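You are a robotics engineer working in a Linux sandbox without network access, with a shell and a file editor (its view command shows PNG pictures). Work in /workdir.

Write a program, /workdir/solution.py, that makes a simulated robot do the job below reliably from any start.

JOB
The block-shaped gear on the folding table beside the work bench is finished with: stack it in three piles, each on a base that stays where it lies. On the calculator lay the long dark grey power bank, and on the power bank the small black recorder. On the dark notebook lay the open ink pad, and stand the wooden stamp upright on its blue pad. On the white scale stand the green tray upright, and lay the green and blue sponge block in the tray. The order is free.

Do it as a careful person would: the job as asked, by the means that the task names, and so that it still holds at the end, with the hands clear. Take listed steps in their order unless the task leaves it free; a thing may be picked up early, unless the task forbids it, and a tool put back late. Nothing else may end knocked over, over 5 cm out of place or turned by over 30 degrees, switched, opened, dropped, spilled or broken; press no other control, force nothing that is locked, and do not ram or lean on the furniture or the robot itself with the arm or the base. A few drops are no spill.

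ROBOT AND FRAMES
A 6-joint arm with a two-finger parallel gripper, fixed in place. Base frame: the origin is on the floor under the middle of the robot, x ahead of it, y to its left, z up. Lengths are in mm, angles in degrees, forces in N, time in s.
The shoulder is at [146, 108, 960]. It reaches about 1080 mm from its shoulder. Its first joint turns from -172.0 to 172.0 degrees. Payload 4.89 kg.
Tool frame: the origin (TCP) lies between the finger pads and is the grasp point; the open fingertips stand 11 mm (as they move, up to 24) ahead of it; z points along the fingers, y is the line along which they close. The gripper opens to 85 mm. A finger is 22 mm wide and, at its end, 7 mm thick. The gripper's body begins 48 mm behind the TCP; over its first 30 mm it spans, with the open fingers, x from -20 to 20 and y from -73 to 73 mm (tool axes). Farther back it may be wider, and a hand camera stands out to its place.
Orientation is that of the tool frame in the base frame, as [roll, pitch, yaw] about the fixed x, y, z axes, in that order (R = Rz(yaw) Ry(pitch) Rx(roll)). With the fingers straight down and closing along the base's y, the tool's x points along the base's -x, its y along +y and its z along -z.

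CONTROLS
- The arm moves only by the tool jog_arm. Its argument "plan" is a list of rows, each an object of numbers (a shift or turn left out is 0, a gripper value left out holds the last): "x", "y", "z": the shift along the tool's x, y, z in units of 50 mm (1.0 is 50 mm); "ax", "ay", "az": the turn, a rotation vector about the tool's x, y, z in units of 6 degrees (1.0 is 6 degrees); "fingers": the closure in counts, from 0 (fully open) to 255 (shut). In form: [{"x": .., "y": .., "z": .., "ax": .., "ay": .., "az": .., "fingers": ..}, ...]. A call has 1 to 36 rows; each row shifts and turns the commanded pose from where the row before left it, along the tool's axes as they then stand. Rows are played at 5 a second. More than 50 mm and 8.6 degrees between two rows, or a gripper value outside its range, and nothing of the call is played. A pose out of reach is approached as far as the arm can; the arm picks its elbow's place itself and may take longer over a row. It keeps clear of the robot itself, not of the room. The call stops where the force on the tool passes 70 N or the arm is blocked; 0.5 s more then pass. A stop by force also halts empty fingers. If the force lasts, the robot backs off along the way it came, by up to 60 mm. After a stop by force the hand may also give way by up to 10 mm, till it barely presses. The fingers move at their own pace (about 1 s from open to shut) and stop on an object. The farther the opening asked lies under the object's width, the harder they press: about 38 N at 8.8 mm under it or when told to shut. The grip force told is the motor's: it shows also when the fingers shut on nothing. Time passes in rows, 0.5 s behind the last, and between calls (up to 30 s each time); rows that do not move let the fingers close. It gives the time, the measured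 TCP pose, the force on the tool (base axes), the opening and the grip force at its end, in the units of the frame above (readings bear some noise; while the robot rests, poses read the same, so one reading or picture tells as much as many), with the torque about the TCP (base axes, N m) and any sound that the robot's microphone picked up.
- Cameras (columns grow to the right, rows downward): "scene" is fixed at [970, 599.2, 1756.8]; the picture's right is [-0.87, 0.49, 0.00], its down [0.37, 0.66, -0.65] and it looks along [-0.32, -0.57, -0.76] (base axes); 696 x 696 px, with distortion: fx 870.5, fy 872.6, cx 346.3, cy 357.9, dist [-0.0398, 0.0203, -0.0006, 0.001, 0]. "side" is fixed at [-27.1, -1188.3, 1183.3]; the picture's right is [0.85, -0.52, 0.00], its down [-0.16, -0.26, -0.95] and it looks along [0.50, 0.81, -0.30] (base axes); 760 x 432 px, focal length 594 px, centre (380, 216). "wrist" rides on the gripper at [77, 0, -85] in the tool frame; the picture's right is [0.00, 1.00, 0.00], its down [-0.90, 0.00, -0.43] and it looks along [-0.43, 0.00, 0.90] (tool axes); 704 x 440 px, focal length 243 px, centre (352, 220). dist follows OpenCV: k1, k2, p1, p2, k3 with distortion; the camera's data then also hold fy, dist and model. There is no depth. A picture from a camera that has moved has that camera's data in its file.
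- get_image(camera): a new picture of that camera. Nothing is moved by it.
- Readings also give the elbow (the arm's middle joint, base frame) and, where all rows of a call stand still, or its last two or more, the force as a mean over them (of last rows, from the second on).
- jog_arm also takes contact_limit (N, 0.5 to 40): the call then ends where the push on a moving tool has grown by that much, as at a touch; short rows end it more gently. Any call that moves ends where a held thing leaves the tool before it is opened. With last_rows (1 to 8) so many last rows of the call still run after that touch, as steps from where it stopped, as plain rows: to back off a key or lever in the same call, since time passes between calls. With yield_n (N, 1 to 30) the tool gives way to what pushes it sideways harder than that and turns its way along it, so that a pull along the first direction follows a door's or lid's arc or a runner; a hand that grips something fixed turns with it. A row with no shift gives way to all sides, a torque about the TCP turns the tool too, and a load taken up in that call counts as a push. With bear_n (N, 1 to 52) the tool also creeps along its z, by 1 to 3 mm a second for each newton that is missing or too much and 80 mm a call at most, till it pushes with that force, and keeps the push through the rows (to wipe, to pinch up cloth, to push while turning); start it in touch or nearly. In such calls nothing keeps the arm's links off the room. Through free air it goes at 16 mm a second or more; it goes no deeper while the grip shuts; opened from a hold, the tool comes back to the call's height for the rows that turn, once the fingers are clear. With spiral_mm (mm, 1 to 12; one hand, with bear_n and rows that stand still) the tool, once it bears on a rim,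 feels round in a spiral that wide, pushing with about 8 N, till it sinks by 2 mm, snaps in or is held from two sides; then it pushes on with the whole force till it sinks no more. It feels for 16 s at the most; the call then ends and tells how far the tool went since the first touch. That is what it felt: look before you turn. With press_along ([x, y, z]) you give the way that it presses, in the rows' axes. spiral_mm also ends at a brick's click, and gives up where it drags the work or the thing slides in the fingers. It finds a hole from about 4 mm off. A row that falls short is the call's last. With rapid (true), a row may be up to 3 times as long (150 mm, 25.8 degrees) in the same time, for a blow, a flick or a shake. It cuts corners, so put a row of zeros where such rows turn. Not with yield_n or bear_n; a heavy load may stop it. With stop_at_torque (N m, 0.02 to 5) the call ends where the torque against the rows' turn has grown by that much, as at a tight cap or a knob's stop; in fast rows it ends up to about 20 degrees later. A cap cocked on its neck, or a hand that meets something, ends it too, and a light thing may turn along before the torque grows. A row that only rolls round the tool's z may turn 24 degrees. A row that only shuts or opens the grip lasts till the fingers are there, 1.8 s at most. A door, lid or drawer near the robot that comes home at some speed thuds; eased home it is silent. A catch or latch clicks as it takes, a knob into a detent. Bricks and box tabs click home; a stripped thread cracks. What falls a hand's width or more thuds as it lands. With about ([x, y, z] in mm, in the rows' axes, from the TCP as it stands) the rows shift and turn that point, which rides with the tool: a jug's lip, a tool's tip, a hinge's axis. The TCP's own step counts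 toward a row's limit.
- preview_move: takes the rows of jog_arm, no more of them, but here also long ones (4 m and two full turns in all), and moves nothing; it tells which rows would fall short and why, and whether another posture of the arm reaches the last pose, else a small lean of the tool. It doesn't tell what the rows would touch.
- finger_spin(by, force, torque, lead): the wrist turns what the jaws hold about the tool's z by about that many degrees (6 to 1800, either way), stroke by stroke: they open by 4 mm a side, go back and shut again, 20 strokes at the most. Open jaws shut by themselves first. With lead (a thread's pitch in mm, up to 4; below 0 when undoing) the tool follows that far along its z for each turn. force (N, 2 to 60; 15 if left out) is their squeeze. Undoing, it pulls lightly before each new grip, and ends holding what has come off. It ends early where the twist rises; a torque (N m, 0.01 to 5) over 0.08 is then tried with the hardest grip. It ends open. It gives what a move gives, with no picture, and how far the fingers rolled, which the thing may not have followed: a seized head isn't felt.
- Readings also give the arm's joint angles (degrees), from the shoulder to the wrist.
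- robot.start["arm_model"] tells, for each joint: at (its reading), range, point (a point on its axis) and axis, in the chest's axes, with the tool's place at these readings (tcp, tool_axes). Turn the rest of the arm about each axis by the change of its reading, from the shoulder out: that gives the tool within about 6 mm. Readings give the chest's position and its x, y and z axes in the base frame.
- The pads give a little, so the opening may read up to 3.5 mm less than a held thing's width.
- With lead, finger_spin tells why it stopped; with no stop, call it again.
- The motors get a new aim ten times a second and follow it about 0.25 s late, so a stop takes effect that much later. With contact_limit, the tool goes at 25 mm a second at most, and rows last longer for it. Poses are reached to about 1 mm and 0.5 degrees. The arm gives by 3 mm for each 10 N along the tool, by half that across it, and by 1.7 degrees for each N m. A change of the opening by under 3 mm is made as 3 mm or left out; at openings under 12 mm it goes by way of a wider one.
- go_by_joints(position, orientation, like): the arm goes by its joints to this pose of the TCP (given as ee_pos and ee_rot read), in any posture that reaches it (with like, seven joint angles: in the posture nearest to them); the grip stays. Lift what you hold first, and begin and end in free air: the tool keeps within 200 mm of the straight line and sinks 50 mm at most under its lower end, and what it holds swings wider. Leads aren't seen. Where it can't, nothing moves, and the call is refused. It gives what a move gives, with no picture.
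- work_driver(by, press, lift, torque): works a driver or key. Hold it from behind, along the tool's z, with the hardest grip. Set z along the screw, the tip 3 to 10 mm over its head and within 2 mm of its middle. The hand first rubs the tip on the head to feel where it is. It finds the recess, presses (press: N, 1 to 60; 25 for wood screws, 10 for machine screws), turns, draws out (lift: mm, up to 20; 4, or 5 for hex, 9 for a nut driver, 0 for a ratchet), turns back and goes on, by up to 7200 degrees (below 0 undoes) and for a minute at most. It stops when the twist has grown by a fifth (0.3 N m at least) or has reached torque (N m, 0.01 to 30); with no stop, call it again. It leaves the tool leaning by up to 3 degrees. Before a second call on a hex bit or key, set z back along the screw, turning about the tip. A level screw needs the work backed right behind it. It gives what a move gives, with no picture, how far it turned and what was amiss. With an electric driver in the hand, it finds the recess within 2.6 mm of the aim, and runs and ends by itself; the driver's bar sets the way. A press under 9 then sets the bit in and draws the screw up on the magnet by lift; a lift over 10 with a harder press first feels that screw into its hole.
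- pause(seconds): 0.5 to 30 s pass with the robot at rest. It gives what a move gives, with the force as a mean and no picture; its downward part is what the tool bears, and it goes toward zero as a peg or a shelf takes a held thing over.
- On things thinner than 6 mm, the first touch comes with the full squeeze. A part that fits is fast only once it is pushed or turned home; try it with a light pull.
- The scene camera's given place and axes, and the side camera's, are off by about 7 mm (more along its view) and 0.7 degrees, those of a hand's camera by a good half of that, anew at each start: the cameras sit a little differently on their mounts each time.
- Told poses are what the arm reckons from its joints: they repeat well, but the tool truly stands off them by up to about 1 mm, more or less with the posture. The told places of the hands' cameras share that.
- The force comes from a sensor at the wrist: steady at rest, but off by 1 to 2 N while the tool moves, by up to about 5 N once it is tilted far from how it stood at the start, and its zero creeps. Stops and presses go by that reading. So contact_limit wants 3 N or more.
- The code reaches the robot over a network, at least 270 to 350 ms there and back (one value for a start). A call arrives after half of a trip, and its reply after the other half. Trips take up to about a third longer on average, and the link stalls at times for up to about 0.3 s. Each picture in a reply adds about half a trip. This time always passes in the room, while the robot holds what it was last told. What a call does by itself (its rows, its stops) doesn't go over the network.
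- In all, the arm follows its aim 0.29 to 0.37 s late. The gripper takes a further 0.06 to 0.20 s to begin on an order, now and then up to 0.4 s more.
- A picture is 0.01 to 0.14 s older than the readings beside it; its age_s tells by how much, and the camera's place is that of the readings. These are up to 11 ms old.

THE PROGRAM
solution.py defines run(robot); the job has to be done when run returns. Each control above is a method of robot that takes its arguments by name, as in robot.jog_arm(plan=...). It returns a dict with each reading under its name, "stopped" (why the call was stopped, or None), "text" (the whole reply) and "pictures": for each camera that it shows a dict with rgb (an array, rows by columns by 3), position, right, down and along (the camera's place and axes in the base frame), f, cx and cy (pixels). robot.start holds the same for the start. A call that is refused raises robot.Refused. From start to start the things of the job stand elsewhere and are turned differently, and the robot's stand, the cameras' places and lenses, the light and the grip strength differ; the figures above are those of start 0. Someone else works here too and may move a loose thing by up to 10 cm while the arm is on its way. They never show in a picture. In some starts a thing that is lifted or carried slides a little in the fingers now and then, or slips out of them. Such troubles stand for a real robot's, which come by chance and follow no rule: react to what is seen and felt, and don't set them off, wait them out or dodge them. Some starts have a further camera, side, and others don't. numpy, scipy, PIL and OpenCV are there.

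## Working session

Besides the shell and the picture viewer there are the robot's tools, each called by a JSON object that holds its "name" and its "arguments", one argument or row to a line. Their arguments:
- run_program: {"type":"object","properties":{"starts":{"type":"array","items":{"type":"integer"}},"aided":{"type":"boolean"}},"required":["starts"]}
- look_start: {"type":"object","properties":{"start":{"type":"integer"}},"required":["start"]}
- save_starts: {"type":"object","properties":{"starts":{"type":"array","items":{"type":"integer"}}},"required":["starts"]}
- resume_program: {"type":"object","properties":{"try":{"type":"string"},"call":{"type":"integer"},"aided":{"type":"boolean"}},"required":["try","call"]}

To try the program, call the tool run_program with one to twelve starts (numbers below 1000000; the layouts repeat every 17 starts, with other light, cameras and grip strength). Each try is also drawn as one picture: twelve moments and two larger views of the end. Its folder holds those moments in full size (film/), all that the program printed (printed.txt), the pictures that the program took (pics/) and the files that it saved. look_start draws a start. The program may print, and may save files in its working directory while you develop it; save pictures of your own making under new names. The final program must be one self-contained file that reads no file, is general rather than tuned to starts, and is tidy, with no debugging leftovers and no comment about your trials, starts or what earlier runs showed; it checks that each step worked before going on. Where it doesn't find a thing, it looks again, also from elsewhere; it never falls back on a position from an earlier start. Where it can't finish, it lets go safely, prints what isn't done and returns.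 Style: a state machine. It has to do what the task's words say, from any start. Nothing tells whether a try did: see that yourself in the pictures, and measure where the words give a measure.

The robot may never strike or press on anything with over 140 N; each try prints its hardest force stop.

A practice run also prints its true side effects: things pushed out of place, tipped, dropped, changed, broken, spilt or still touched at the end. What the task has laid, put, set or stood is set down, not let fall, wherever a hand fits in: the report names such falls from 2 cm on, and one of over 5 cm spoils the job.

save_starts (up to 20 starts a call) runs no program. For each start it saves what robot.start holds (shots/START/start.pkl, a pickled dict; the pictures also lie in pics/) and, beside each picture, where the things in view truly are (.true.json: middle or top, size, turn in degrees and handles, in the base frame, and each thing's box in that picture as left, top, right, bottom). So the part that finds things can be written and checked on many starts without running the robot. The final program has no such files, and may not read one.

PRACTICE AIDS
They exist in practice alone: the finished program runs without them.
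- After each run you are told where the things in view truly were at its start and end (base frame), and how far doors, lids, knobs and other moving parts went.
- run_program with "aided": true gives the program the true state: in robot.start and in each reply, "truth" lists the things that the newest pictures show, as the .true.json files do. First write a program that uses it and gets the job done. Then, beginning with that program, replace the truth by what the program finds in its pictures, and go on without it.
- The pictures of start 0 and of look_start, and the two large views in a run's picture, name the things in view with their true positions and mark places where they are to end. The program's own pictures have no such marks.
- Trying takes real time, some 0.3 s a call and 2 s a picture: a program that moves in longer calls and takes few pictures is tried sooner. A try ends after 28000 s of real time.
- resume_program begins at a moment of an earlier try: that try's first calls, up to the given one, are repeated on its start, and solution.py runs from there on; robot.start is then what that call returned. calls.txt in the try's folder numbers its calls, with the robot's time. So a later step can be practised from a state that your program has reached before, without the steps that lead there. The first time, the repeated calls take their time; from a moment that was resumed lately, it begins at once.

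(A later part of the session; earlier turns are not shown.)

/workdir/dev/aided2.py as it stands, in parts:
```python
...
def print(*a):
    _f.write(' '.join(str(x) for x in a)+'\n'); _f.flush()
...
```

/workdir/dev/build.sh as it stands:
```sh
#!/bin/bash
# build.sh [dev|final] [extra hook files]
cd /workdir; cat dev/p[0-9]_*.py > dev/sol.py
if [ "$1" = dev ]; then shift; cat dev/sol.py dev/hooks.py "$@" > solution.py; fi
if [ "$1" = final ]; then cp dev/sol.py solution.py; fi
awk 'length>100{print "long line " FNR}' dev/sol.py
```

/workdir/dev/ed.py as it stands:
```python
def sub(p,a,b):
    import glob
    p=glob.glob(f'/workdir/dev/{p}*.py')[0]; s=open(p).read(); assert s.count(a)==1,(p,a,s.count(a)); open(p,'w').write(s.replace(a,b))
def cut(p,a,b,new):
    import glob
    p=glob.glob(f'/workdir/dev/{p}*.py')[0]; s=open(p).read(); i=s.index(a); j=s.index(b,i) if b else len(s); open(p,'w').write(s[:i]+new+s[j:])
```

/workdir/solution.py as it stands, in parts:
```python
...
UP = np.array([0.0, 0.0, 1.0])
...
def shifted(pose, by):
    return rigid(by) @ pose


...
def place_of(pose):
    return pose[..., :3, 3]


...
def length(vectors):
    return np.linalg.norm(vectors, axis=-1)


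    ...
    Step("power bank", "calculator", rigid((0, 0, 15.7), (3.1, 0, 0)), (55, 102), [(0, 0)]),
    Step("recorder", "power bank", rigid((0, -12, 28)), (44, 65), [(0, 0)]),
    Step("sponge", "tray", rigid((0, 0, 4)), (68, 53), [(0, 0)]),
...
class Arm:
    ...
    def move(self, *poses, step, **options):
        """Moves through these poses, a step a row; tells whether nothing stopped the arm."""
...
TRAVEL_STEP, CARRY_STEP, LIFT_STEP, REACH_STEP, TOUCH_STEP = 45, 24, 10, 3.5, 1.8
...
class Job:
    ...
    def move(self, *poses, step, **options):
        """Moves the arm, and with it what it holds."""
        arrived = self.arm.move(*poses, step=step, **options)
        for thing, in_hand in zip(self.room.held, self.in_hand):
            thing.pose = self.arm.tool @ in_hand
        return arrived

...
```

```bash
cd /workdir; cat dev/p6_plan.py
```

```text
# ---------------------------------------------------------------- planning

BLOCKED = 1e3
ROUTE_CELL = 12.0
SLIDING_OPENING = 20

# A hold is the tool's pose in the thing's frame; a stance is where the fingers close or open.
Hold = namedtuple("Hold", "grip pose")
Stance = namedtuple("Stance", "tool opening")


def cheapest(options, complete):
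    """The best of (cost, option) pairs, once complete has added its (cost, result) to each."""
    best = BLOCKED, None
    for cost, option in sorted(options, key=lambda pair: pair[0]):
        if cost >= best[0]:
            break
        more, result = complete(option)
        if cost + more < best[0]:
            best = cost + more, result
    return best


def holds_of(name):
    """All ways to hold a thing, as (cost, hold) pairs."""
    def both_ways(values):
        return sorted({sign * value for value in values for sign in (1, -1)})

    for grip in GRIPS[name]:
        for yaw, lean, slide, back, flip in product(
                grip.yaws, both_ways(grip.leans), both_ways(grip.slides), grip.backs, (0, 180)):
            ahead = grip.depth - tip_reach(grip.width) - back
            pose = (rigid(turn=yaw * UP) @ rigid((slide, grip.out, grip.height), (grip.slant, 0, 0))
                    @ DOWN @ rigid(turn=(0, lean, 0)) @ rigid((0, 0, ahead), flip * UP))
            yield 0.5 * abs(slide) + 2 * back, Hold(grip, pose)


def way_out(tool):
    """The most upward direction in which the pads slide off what is between them."""
    return unit(UP - tool[2, 1] * tool[:3, 1])


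class Planner:
    """Chooses holds, viewpoints and routes that keep clear of the things and of the fan."""

    def __init__(self, arm, room):
        self.arm, self.room = arm, room

    def strain(self, tools):
        """The cost of these tool poses for the arm's reach, its joints and the fan's head."""
        posture = self.arm.posture(tools)
        cost = (30 * ramp(posture.reach, 760, 810) ** 2 + 12 * ramp(abs(posture.roll), 80, 160)
                + 30 * length(tools[..., :3, 2] + UP))
        low = posture.wrist[..., 2].min(-1) < self.room.table.top + 100
        blocked = (posture.reach > 810) | (abs(posture.roll) > 160) | (posture.bend > 0.95) | low
        head = self.room.fan_head()
        if head is not None:
            gap = np.minimum(length(posture.wrist - head).min(-1) - 45,
                             length(apply(tools, HAND_HULL) - head).min(-1)) - FAN_HEAD_RADIUS
            cost += 40 * ramp(gap, 50, 0) ** 2
            blocked |= gap < 0
        return cost + BLOCKED * blocked

    def effort(self, start, goals):
        """The cost of rolling the tool from one pose to others and of coming down to them."""
        roll = abs(self.arm.posture(goals).roll - self.arm.posture(start).roll)
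        return 0.03 * roll + np.maximum(self.strain(goals), self.strain(shifted(goals, 70 * UP)))

    def stance(self, tool, grip, terrains):
        """The best opening with which to close or open at this pose: (cost, stance)."""
        def crowding(opening):
            points = apply(tool, hand_points(opening, 12))
            return sum(cost for cost, terrain in terrains if terrain.gap(points) < 2)

        aside = self.room.table.margin(self.arm.posture(tool).wrist[1]) < -100
        if aside or abs(tool[2, 1]) > 0.7:
            return BLOCKED, None
        closed = crowding(grip.width)
        return cheapest([(4 * rank, opening) for rank, opening in enumerate(grip.openings)],
                        lambda opening: (max(closed, crowding(opening)), Stance(tool, opening)))

    def surroundings(self, *without):
        """The terrain at three margins, each with the cost of touching it."""
        terrain = self.room.terrain(*without)
        return [(BLOCKED, terrain), (25, terrain.widened(2)), (8, terrain.widened(6))]

    def seats(self, step):
        """Poses for the thing on its base where nothing lies, as (cost, pose) pairs."""
        thing, base = self.room.things_of(step)
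        terrain = self.room.terrain(thing, base, *self.room.riders(thing))
        points, goals = cloud(thing.parts, 8), []
        for yaw, offset in product(range(0, 360, 15), step.offsets):
            on_seat = rigid((*offset, 0), yaw * UP)
            pose, spare = base.pose @ step.seat @ on_seat, slack(step, on_seat)
            if spare > 5 and terrain.gap(apply(pose, points)) > -4:
                askew = 15 * abs(np.sin(np.radians(2 * yaw)))
                goals.append((askew + 0.6 * length(offset) + max(0, 18 - spare), pose))
        return goals

    def free_places(self, thing):
        """The nearest poses for the thing on the bare table, as (cost, pose) pairs."""
        table, terrain = self.room.table, self.room.terrain(thing, *self.room.riders(thing))
        spots = table.grid(25.0).reshape(-1, 2)
        spots = spots[table.margin(spots) > 30]
        spots = spots[np.argsort(length(spots - thing.middle[:2]))]
        rests = [(0, (0, 0, 0))] + [(150, turn) for turn in HALFWAY_UP.get(thing.name, [])]
        spaces = [(0, terrain.widened(36)), (30, terrain.widened(10))]
        points, goals = cloud(thing.parts, 12), []
        for (awkward, turn), (tight, space), yaw in product(rests, spaces, range(0, 360, 20)):
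            lying = rigid(turn=yaw * UP) @ rigid(turn=turn)
            body = apply(lying, points)
            covered = spots[:, None] + body[:, :2]
            free = (space.under(covered).max(1) <= table.top) & (table.margin(covered).min(1) > 20)
            goals += [(awkward + tight + 0.1 * length(spot - thing.middle[:2]),
                       shifted(lying, (*spot, table.top - body[:, 2].min())))
                      for spot in spots[free][:24:4]]
        return goals

    def putting(self, hold, start, goals, terrains):
        """The best of the goals for a thing held so: (cost, stance)."""
        if not goals:
            return BLOCKED, None
        tools = np.array([pose for _, pose in goals]) @ hold.pose
        costs = [cost for cost, _ in goals] + self.effort(start, tools)
        return cheapest(zip(costs, tools), lambda tool: self.stance(tool, hold.grip, terrains))

    def taking(self, thing, goals, failed):
        """The best hold that also serves for one of the goals, with its stance, or None."""
        terrains = self.surroundings(thing)
        cleared = self.surroundings(thing, *self.room.riders(thing))
        costs, holds = zip(*holds_of(thing.name))
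        tools = thing.pose @ np.array([hold.pose for hold in holds])
        costs = costs + self.effort(self.arm.tool, tools)
        for tool in failed:
            costs += 20 * (length(tools[:, :3] - tool[:3]).max(-1) < 6)

        def complete(hold):
            cost, stance = self.stance(thing.pose @ hold.pose, hold.grip, terrains)
            if stance is not None:
                cost += self.putting(hold, stance.tool, goals, cleared)[0]
            return cost, (hold, stance)

        return cheapest(zip(costs, holds), complete)[1]

    def sliding(self, thing):
        """The tool's pose on top of a hemmed-in thing and the shift that frees it, or None."""
        terrains = self.surroundings(thing, *self.room.riders(thing))
        terrain, holds = terrains[0][1], list(holds_of(thing.name))
        body = 0.9 * apply(thing.pose, cloud(thing.parts, 8)) + 0.1 * thing.middle
        top = self.room.terrain().under(thing.middle + disc(12, 0)).max()
        spot = (*thing.middle[:2], top + tip_reach(SLIDING_OPENING))
        tools = tool_poses([[*spot, yaw, 0, 0] for yaw in range(0, 360, 30)])
        crowded = terrain.gap(apply(tools, hand_points(SLIDING_OPENING, 12))) < 2
        costs = self.effort(self.arm.tool, tools) + BLOCKED * crowded

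        def complete(shift):
            swept = body + np.linspace(0.2, 1, 5)[:, None, None] * shift
            if terrain.gap(swept).min() < -1 or self.room.table.margin(thing.middle + shift) < 45:
                return BLOCKED, None
            at = shifted(thing.pose, shift)
            cost, _ = cheapest(holds, lambda hold: self.stance(at @ hold.pose, hold.grip, terrains))
            return cost, (tools[costs.argmin()], shift)

        return cheapest([(costs.min() + 0.4 * distance, shift) for distance in (20, 35, 55, 80)
                         for shift in disc(distance, 0)], complete)[1]

    def viewpoint(self, thing, distance, earlier):
        """A tool pose that shows the thing from that far, and from another side than before."""
        target, side = thing.middle, UP
        if earlier and toppled(thing.pose):
            axis = thing.pose[:3, 2]
            side = unit(UP - 3 * axis * np.sign(axis @ (earlier[-1] - target)))
        ahead = CAMERA_ON_TOOL + distance * unit(np.array([-0.2, 0, 1]))
        tools = np.array([rigid(target, yaw * UP) @ DOWN @ rigid(turn=lean) @ rigid(-ahead)
                          for yaw in range(0, 360, 15)
                          for lean in product((0, -15, 15), (0, -15, 15, 30), [0])])
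        eyes = apply(tools, [CAMERA_ON_TOOL])[:, 0]
        costs = self.effort(self.arm.tool, tools) + 60 * (1 - unit(eyes - target) @ side)
        for eye in earlier:
            costs += 40 * ramp(length(eyes - eye), 130, 30)
        return tools[costs.argmin()]

    def stations(self, height):
        """Tool poses along the table's near edge, from which all of it is seen."""
        table = self.room.table
        short, long = np.argsort(table.half)
        inward = table.pose[:3, short] * np.sign(table.pose[:3, short] @ place_of(table.pose))
        middle = place_of(table.pose) + (120 - table.half[short]) * inward + height * UP
        yaw = np.degrees(np.arctan2(inward[1], inward[0]))
        tools = tool_poses([[*middle + along * table.pose[:3, long], yaw, 0, 0]
                            for along in np.linspace(-1, 1, 4) * (table.half[long] - 180)])
        return list(tools[self.strain(tools) < 30])

    def raised(self, coordinates, terrain):
        """The coordinates at a safe height: high for the empty hand, low for a load."""
        tools, top = tool_poses(coordinates), self.room.table.top
        hand = apply(tools, hand_points(round(self.arm.opening), 18))
        tips = hand[..., 2].min(-1)
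        if self.room.held:
            load = apply(tools, self.load())
            bottom, gap = load[..., 2].min(-1), terrain.gap(load)
            clear_if_dropped = np.maximum(load[..., 2].max(-1) - tips + 4, 20) - gap
            rise = np.max([8 - terrain.gap(hand), 13 - gap,
                           np.minimum(clear_if_dropped, top + 44 - bottom)], 0)
        else:
            rise = np.max([25 - terrain.gap(hand), top + 95 - tips, 0 * tips], 0)
        return coordinates + np.eye(6)[2] * rise[..., None]

    def load(self):
        """Points throughout the held thing, in the tool frame."""
        thing = self.room.held[0]
        return apply(inverse(self.arm.tool) @ thing.pose, cloud(thing.parts, 14))

    def route(self, goal):
        """Tool poses at a safe height, from above where the tool is to above the goal."""
        terrain = self.room.terrain().widened(12)
        ends = np.array([self.arm.coordinates(self.arm.tool), self.arm.coordinates(goal)])
        around = grid(ends[:, :2].min(0) - 200, ends[:, :2].max(0) + 200, ROUTE_CELL).reshape(-1, 2)
        behind, ahead = (length(around - end[:2])[:, None] + 1e-6 for end in ends)
        between = (ahead * ends[0] + behind * ends[1]) / (behind + ahead)
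        spots = np.vstack([ends, np.c_[around, between[:, 2:]]])
        tools = tool_poses(self.raised(spots, terrain))
        costs = 1 + 0.3 * self.strain(tools)
        if self.room.held:
            costs += self.hazard(apply(tools, self.load()), terrain)
        way = spots[cheapest_way(spots[:, :2], costs)]
        way[1:-1] = (way[:-2] + 2 * way[1:-1] + way[2:]) / 4
        steps = np.diff(way, axis=0)
        times, ticks = evenly(np.maximum(length(steps[:, :2]) / 10, length(steps[:, 3:]) / 4))
        way = self.raised(interp1d(times, way, axis=0)(ticks), terrain)
        way[:, 2] = maximum_filter1d(way[:, 2], 3)
        return list(tool_poses(way))

    def hazard(self, points, terrain):
        """The cost of a load brushing past things here, or slipping out and landing badly."""
        beneath, table = terrain.under(points), self.room.table
        cost = (0.3 * beneath.std(-1) + 12 * ramp(points[..., 2].min(-1) - table.top, 44, 70)
                + 40 * ramp(table.margin(points.mean(-2)), 55, -15) ** 2
                + sum(3 * ramp(terrain.widened(more).gap(points), 8, 0) for more in (8, 16)))
        for thing in self.room.others(*self.room.held):
            if thing.name in BUTTONS:
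                button = apply(thing.pose, BUTTONS[thing.name])
                cost += 4 * (length(points[..., :2] - button[:2]).min(-1) < 20)
        return cost


def cheapest_way(spots, costs):
    """The indices of the cheapest chain of neighbouring spots, from the first to the second."""
    here, there = KDTree(spots).query_pairs(2.3 * ROUTE_CELL, output_type="ndarray").T
    weights = (length(spots[here] - spots[there]) + 1) * (costs[here] + costs[there])
    links = coo_matrix((weights, (here, there)), (len(spots),) * 2)
    _, onward = dijkstra(links, directed=False, indices=1, return_predecessors=True)
    way = [0]
    while way[-1] != 1:
        way.append(onward[way[-1]])
    return way
```

```bash
cd /workdir; cat dev/p7_machine.py
```

```text
# ---------------------------------------------------------------- the state machine

TABLE_TOP = 700.0
SURVEY_HEIGHTS = (300, 220, 260)
TRAVEL_STEP, CARRY_STEP, LIFT_STEP, REACH_STEP, TOUCH_STEP = 45, 24, 10, 3.5, 1.8
SLIDING_FORCE = 9
MAX_ATTEMPTS, MAX_SEARCHES, MAX_STATES = 10, 3, 600


class State(Enum):
    SURVEY = auto()
    CHOOSE = auto()
    LOCATE = auto()
    APPROACH = auto()
    SLIDE = auto()
    REACH = auto()
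    GRIP = auto()
    CARRY = auto()
    SET_DOWN = auto()
    RELEASE = auto()
    INSPECT = auto()
    FINISHED = auto()


class Job:
    """Each state is a method of the same name that returns the next state."""

    def __init__(self, robot):
        self.arm, pictures = Arm(robot), robot.start["pictures"]
        self.start_views = [View(pictures["scene"]), View(pictures["wrist"], tool=self.arm.tool)]
        self.room = Room(Table(self.start_views, TABLE_TOP))
        self.room.find(self.room.things["fan"], self.start_views, near=False)
        self.planner = Planner(self.arm, self.room)
        self.mount, self.surveys, self.inspected = None, 0, False
        self.attempts, self.searches = Counter(), Counter()
        self.thing = self.step = self.hold = self.stance = None
        self.failed, self.in_hand = [], []

    # ------------------------------------------------------------ helpers

    def move(self, *poses, step, **options):
        """Moves the arm, and with it what it holds."""
        arrived = self.arm.move(*poses, step=step, **options)
        for thing, in_hand in zip(self.room.held, self.in_hand):
            thing.pose = self.arm.tool @ in_hand
        return arrived

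    def travel(self, goal):
        """Takes the empty hand up, over the things and down to the goal."""
        path = self.planner.route(goal)
        if path[0][2, 3] > self.arm.tool[2, 3] + 10:
            self.move(path[0], step=CARRY_STEP)
        return self.move(*path, step=TRAVEL_STEP)

    def look(self, focus=None):
        view = View(self.arm.picture(), self.mount, self.arm.tool, self.arm.opening)
        self.room.update(view, focus)
        return view

    def clear_of_thing(self, tool):
        """This pose drawn back till the fingertips are above the thing."""
        tips = apply(tool, corners_of(pad_shapes(self.stance.opening)))[:, 2].min()
        rise = max(self.thing.corners[:, 2].max() + 15 - tips, 0)
        return shifted(tool, way_out(tool) * rise / way_out(tool)[2])

    def goals(self):
        """Where the thing may go: onto its base or, without a step, onto the bare table."""
        return self.planner.seats(self.step) if self.step else self.planner.free_places(self.thing)

    def plan(self):
        return self.planner.taking(self.thing, self.goals(), self.failed)

    def hindrance(self):
        """The loose thing but for which the step could be planned, else the step's own thing."""
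        for step in STEPS:
            other = self.room.things[step.thing]
            if other not in self.room.things_of(self.step) and not self.room.is_done(step):
                pose, other.pose = other.pose, None
                plan = self.plan()
                other.pose = pose
                if plan:
                    return other
        return self.thing

    def begin(self, step):
        """Takes on the step, or first the clearing away of what lies in its way."""
        thing, base = self.room.things_of(step)
        earlier = STEPS[:STEPS.index(step)]
        along = [other.thing for other in earlier if other.base == step.thing]
        in_way = [rider for rider in self.room.riders(thing) + self.room.riders(base)
                  if rider is not thing and rider.name in GRIPS and rider.name not in along]
        self.thing, self.step = thing, step
        if in_way:
            self.thing, self.step = max(in_way, key=lambda rider: rider.middle[2]), None
        if self.attempts[step.thing]:
            print(f"The {step.thing} is not yet in its place on the {step.base}; trying again.")
        self.attempts[step.thing] += 1
        self.inspected = False

    # ------------------------------------------------------------ states

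    def survey(self):
        """Looks at the whole table from along its near edge and seeks all that is missing."""
        height, tools, pictures = SURVEY_HEIGHTS[self.surveys % len(SURVEY_HEIGHTS)], [], []
        self.surveys += 1
        self.arm.set_opening(FULL_OPENING)
        for _ in range(7):
            ahead = [station for station in self.planner.stations(height)
                     if all(length(place_of(station - tool)) > 130 for tool in tools)]
            if not ahead:
                break
            self.travel(min(ahead, key=lambda station: station[1, 3]))
            tools.append(self.arm.tool)
            pictures.append(self.arm.picture())
            mount = measure_mount(pictures, tools[0]) if self.surveys == 1 else self.mount
            views = [View(picture, mount, tool) for picture, tool in zip(pictures, tools)]
            self.mount = mount
            if self.surveys == 1:
                self.room.table = Table(self.start_views + views, TABLE_TOP)
        if self.surveys == 1:
            self.room.table = Table(views, TABLE_TOP)
        for thing in self.room.things.values():
            if thing.missing or self.surveys == 1:
                self.room.find(thing, views, near=False)
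        return State.CHOOSE

    def choose(self):
        """Picks the first step that isn't done, once all before it has been seen to be."""
        for thing in self.room.things.values():
            if thing.missing and self.searches[thing.name] < MAX_SEARCHES:
                self.thing = thing
                return State.LOCATE
        undone = []
        for step in STEPS:
            thing, base = self.room.things_of(step)
            if not (thing.missing or base.missing):
                for sought in (base, thing):
                    if sought.seen_from > CLOSE_LOOK:
                        self.thing = sought
                        return State.LOCATE
                if self.room.is_done(step):
                    continue
                ready = step.base not in undone and tilt_of(base.pose) < 8
                if ready and self.attempts[step.thing] < MAX_ATTEMPTS:
                    self.begin(step)
                    return State.APPROACH
            undone.append(step.thing)
        return State.FINISHED if self.inspected else State.INSPECT

    def locate(self):
        """Looks at a thing from near by, and from more sides if it isn't where it was."""
        thing, views = self.thing, []
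        for distance in (240, 270, 220):
            eyes = [view.eye for view in views]
            self.travel(self.planner.viewpoint(thing, distance, eyes))
            self.arm.set_opening(FULL_OPENING)
            views.append(self.look(thing))
            if len(views) == 1 and not thing.missing:
                break
            sure = self.room.find(thing, views, near=True) > CERTAIN
            if sure and len(views) > 1 and not toppled(thing.pose):
                break
        if thing.missing:
            self.searches[thing.name] += 1
            return State.SURVEY
        return State.CHOOSE

    def approach(self):
        """Brings the open fingers above the thing and aims them by a picture from there."""
        for looks in range(4):
            plan = self.plan()
            if plan is None and self.step:
                self.thing, self.step = self.hindrance(), None
                return State.APPROACH
            if plan is None:
                return State.SLIDE
            self.hold, self.stance = plan
            above = self.clear_of_thing(self.stance.tool)
            miss = inverse(self.arm.tool) @ above
            if looks and length(place_of(miss)) < 18 and length(turn_of(miss)) < 18:
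                self.arm.set_opening(self.stance.opening)
                return State.REACH if self.move(above, step=LIFT_STEP) else State.CHOOSE
            if not (self.travel(above) and self.move(above, step=CARRY_STEP / 2, contact_limit=8)):
                print(f"The hand was stopped on its way to the {self.thing.name}.")
                self.thing.missing = True
                break
            self.look(self.thing)
            if self.thing.missing:
                break
        return State.CHOOSE

    def slide(self):
        """Presses lightly on a thing that the fingers don't fit round and slides it clear."""
        way = self.planner.sliding(self.thing)
        if way and self.travel(way[0]):
            start, shift = way
            self.arm.set_opening(SLIDING_OPENING)
            self.move(shifted(start, 12 * UP), step=LIFT_STEP, contact_limit=6)
            self.move(shifted(start, -12 * UP), step=TOUCH_STEP, contact_limit=4)
            if length(place_of(self.arm.tool - start)) < 10:
                self.move(self.arm.tool, step=TOUCH_STEP, bear_n=SLIDING_FORCE)
                self.move(shifted(self.arm.tool, shift), step=TOUCH_STEP, bear_n=SLIDING_FORCE)
            self.move(shifted(self.arm.tool, 30 * UP), step=LIFT_STEP)
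        self.thing.missing = True
        return State.CHOOSE

    def reach(self):
        """Lowers the fingers round the thing and makes sure that it is still there."""
        self.move(self.stance.tool, step=REACH_STEP, contact_limit=6)
        if length(place_of(self.arm.tool - self.stance.tool)) < 4.5:
            self.look(self.thing)
            miss = inverse(self.arm.tool) @ self.thing.pose @ self.hold.pose
            if not self.thing.missing and length(place_of(miss)) < 7:
                return State.GRIP
        self.failed.append(self.stance.tool)
        return State.RELEASE

    def grip(self):
        """Closes the fingers and checks by their opening what they hold."""
        grip, thing = self.hold.grip, self.thing
        self.arm.set_opening(grip.squeeze)
        if not self.arm.holding or self.arm.opening > grip.width + 5.5:
            self.failed.append(self.stance.tool)
            return State.RELEASE
        self.room.held = [thing] + self.room.riders(thing)
        self.in_hand = [inverse(thing.pose @ self.hold.pose) @ held.pose for held in self.room.held]
        self.failed = []
        return State.CARRY

    def carry(self):
        """Carries the thing low to above its goal, with a look at the base on the way."""
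        for leg in range(5):
            terrains = self.planner.surroundings()
            _, stance = self.planner.putting(self.hold, self.arm.tool, self.goals(), terrains)
            if stance is None or self.step and self.room.things_of(self.step)[1].missing:
                if self.step is None:
                    break
                self.step = None
                continue
            self.stance = stance
            miss = inverse(self.arm.tool) @ stance.tool
            if leg and length(place_of(self.arm.tool - stance.tool)[:2]) < 2.5:
                if length(turn_of(miss)) < 3:
                    break
            path = self.planner.route(stance.tool)
            if leg == 0:
                self.move(path[0], step=LIFT_STEP)
            if self.arm.holding:
                self.move(*(path[:-12] if len(path) > 24 else path), step=CARRY_STEP)
            if not self.arm.holding:
                return State.RELEASE
            self.look()
        return State.SET_DOWN

    def set_down(self):
        """Lowers the thing till it is felt to stand."""
        depth = self.thing.corners[:, 2].min() - self.room.table.top + 5
        self.move(shifted(self.arm.tool, -depth * UP), step=TOUCH_STEP, contact_limit=4)
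        return State.RELEASE

    def release(self):
        """Opens the fingers and draws them away; what may have moved has to be seen again."""
        lost = not (self.room.held and self.arm.holding)
        if lost:
            mishap = "slipped from" if self.room.held else "was missed by"
            print(f"The {self.thing.name} {mishap} the fingers.")
        self.arm.set_opening(self.stance.opening)
        for other in self.room.others():
            if lost and length(other.middle - self.thing.middle) < 150:
                other.seen_from = np.inf
        if self.room.held:
            resting = self.room.terrain().settle(self.thing.parts, self.thing.pose)
            sinking = resting @ inverse(self.thing.pose)
            for thing in self.room.held:
                thing.pose, thing.seen_from = sinking @ thing.pose, np.inf
            self.room.held = []
        self.thing.missing = lost or self.step is None
        self.move(self.clear_of_thing(self.arm.tool), step=LIFT_STEP)
        return State.CHOOSE

    def inspect(self):
        """Has everything that was stacked looked at once more."""
        for step in STEPS:
            self.room.things[step.thing].seen_from = np.inf
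        self.inspected = True
        return State.CHOOSE

    def finish(self):
        """Lets go of anything still held and takes the hand well clear."""
        if self.room.held:
            self.set_down()
            self.release()
        for station in self.planner.stations(SURVEY_HEIGHTS[0])[-2:-1]:
            self.travel(station)


def run(robot):
    job, state = Job(robot), State.SURVEY
    try:
        for _ in range(MAX_STATES):
            state = getattr(job, state.name.lower())()
            if state is State.FINISHED:
                break
    except Exception as fault:
        print(f"Stopped by a fault in the state {state.name}: {fault!r}")
    job.finish()
    undone = [step for step in STEPS if not job.room.is_done(step)]
    for step in undone:
        print(f"Not done: the {step.thing} is not in its place on the {step.base}.")
    if not undone:
        print("All three piles are stacked.")
```

```bash
cd /workdir/dev; python - <<'E'
from ed import *
sub('p4', '(44, 65), [(0, 0)]', '(42, 58), [(0, 0)]')
sub('p7', 'self.move(shifted(start, 12 * UP), step=LIFT_STEP, contact_limit=6)', 'self.move(shifted(start, 22 * UP), step=LIFT_STEP, contact_limit=6)')
sub('p7', '''            self.move(shifted(start, -12 * UP), step=TOUCH_STEP, contact_limit=4)
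            if length(place_of(self.arm.tool - start)) < 10:
''', '''            touched = not self.move(shifted(start, -12 * UP), step=TOUCH_STEP, contact_limit=4)
            if touched and length(place_of(self.arm.tool - start)) < 20:
''')
E
cd ..; bash dev/build.sh final; python -c "import solution; print('ok')"; wc solution.py; tail -5 solution.py; cp solution.py dev/final_025.py; md5sum solution.py; grep -n "truth\|open(\|imwrite\|pickle" solution.py; grep -rh "contact" runs/024_start59/log.jsonl | head -2 | cut -c1-400
```

```text
ok
 1537  8242 71311 solution.py
    undone = [step for step in STEPS if not job.room.is_done(step)]
    for step in undone:
        print(f"Not done: the {step.thing} is not in its place on the {step.base}.")
    if not undone:
        print("All three piles are stacked.")
6cb89bde015c2051f7f85099193fbf22  solution.py
```

```bash
cd /workdir; head -c 1500 runs/024_start61/log.jsonl; echo; grep -o '"stopped": "[^"]*"' runs/024_start6*/log.jsonl | cut -d: -f2- | sed 's/[0-9.]\+/N/g' | sort | uniq -c | sort -rn | head; grep -n -i "slide" -A6 runs/024_start61/out.txt | head -60
```

```text
{"tag": "x", "cam": "wrist", "truth": [{"name": "power bank", "centre": [540.0, -10.0, 714.0], "size": [78.0, 165.0, 28.0], "yaw": 0.0, "tilt": 0, "foot_top_z": [700.0, 728.0]}, {"name": "calculator", "centre": [657.0, -138.0, 710.0], "size": [100.0, 145.0, 20.0], "yaw": 176.0, "tilt": 0, "foot_top_z": [700.0, 720.0]}, {"name": "small recorder", "centre": [537.0, -202.0, 715.0], "size": [60.0, 90.0, 30.0], "yaw": 154.0, "tilt": 0, "foot_top_z": [700.0, 730.0]}, {"name": "ink pad", "centre": [626.0, -593.0, 708.0], "size": [110.0, 144.0, 16.0], "yaw": -92.0, "tilt": 0, "foot_top_z": [700.0, 716.0]}, {"name": "notebook", "centre": [910.0, 179.0, 706.0],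 "size": [155.0, 210.0, 13.0], "yaw": 0.0, "tilt": 0, "foot_top_z": [700.0, 713.0]}, {"name": "rubber stamp", "centre": [483.0, 220.0, 734.0], "size": [52.0, 29.0, 69.0], "yaw": 85.0, "tilt": 0, "foot_top_z": [700.0, 769.0]}, {"name": "ink pad", "top": [590.0, -592.0, 714.0], "size": [96.0, 58.0], "yaw": -92.0}, {"name": "green parts tray", "centre": [700.0, -300.0, 717.0], "size": [140.0, 110.0, 35.0], "yaw": -90.0, "tilt": 0, "foot_top_z": [700.0, 735.0]}, {"name": "kitchen scale pan", "top": [700.0, 138.0, 718.0], "size": [146.0, 140.0], "yaw": 0.0}, {"name": "sponge", "centre": [585.0, -326.0, 716.0], "corners": [[620.0, -367.0, 703.0], [610.0, -278.0, 717.0], [550.0, -285.0, 703.0], [561.0, -374.0, 703.0]], "top_z": 732.0}, {"name": "pass tray", "top": [700.0, -300.0, 704.0], "size": [122.0, 92.0], "yaw": -90.0}, {"name": "s
201:SLIDE recorder None cpu 32
202-    #86 jog 7   [575.4, -137.2, 805.8] [179.7, -0.1, 90.2] F [0.5, 0.1, -0.3] w 85.3 0.1 t 181.6  
203-    #87 jog 1  195 [575.4, -137.3, 805.8] [179.8, -0.1, 90.2] F [0.7, -0.3, -0.2] w 19.9 0.1 t 183.6  
204-    #88 jog 4 {'contact_limit': 6}  [574.5, -137.0, 766.4] [-179.8, 0.1, 89.7] F [0.5, 0.1, -0.2] w 19.9 0.1 t 186.1  
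205-    #89 jog 14 {'contact_limit': 4}  [574.6, -136.8, 765.9] [-179.8, 0.1, 89.7] F [0.3, 1.0, 0.8] w 19.9 0.1 t 187.5 stopped in row 3: the force on the tool changed by as much as was asked; the commanded pose now lies on the row's line, as far along as the tool got 
206-    #90 jog 4   [574.5, -136.6, 796.3] [-179.8, 0.1, 89.7] F [-0.4, 0.2, -0.5] w 19.9 0.1 t 189.2  
207-LOCATE recorder None cpu 32
--
228:SLIDE recorder None cpu 35
229-    #97 jog 4   [574.7, -137.5, 809.1] [-179.9, -0.2, -150.2] F [0.1, 0.0, -0.7] w 85.3 0.1 t 204.4  
230-    #98 jog 1  195 [574.8, -137.4, 809.1] [180.0, -0.2, -150.2] F [0.0, 0.1, -0.4] w 20.4 0.1 t 206.3  
231-    #99 jog 5 {'contact_limit': 6}  [575.5, -136.7, 766.6] [179.9, 0.2, -150.2] F [0.3, 0.2, -0.3] w 20.4 0.1 t 209.0  
232-    #100 jog 14 {'contact_limit': 4}  [575.5, -136.7, 766.5] [179.9, 0.2, -150.2] F [0.3, 0.4, 0.1] w 20.4 0.0 t 210.4 stopped in row 3: the force on the tool changed by as much as was asked; the commanded pose now lies on the row's line, as far along as the tool got 
233-    #101 jog 4   [575.3, -136.5, 796.2] [179.9, 0.2, -150.2] F [-0.3, 0.2, -1.4] w 20.4 0.0 t 212.1  
234-LOCATE recorder None cpu 36
--
255:SLIDE recorder None cpu 39
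256-    #108 jog 4   [575.6, -136.6, 808.2] [179.9, 0.1, 90.3] F [0.6, -0.1, -0.2] w 85.3 0.1 t 227.1  
257-    #109 jog 1  195 [575.7, -136.6, 808.2] [-180.0, 0.1, 89.9] F [0.9, -0.1, -0.1] w 19.5 0.1 t 229.2  
258-    #110 jog 5 {'contact_limit': 6}  [575.4, -137.1, 766.7] [-180.0, 0.1, 89.9] F [-0.2, -0.1, 0.0] w 19.5 0.1 t 231.8  
259-    #111 jog 14 {'contact_limit': 4}  [575.4, -137.0, 766.0] [-180.0, 0.1, 89.9] F [-0.1, -0.1, 0.7] w 19.5 0.1 t 233.2 stopped in row 2: the force on the tool changed by as much as was asked; the commanded pose now lies on the row's line, as far along as the tool got 
260-    #112 jog 4   [575.3, -137.8, 795.6] [-180.0, 0.1, 89.9] F [0.1, 0.1, -0.3] w 19.9 0.1 t 234.9  
261-LOCATE recorder None cpu 39
--
282:SLIDE recorder None cpu 42
283-    #119 jog 4   [575.2, -136.9, 808.7] [-179.7, -0.4, -150.0] F [0.1, -0.4, 0.1] w 84.8 0.1 t 250.2  
284-    #120 jog 1  195 [575.3, -137.0, 808.5] [-179.8, -0.4, -150.0] F [0.6, -0.1, 0.0] w 19.9 0.0 t 252.1  
285-    #121 jog 5 {'contact_limit': 6}  [575.7, -136.8, 766.4] [-179.8, 0.1, -150.0] F [-0.3, 0.5, 2.3] w 19.9 0.1 t 254.8  
286-    #122 jog 14 {'contact_limit': 4}  [575.7, -136.8, 766.5] [-179.8, 0.1, -150.0] F [0.2, 0.5, 1.1] w 19.9 0.1 t 256.2 stopped in row 3: the force on the tool changed by as much as was asked; the commanded pose now lies on the row's line, as far along as the tool got 
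287-    #123 jog 4   [575.4, -136.8, 796.3] [-179.8, 0.1, -150.0] F [0.2, -0.3, -0.7] w 19.9 0.1 t 258.0  
288-LOCATE recorder None cpu 43
```

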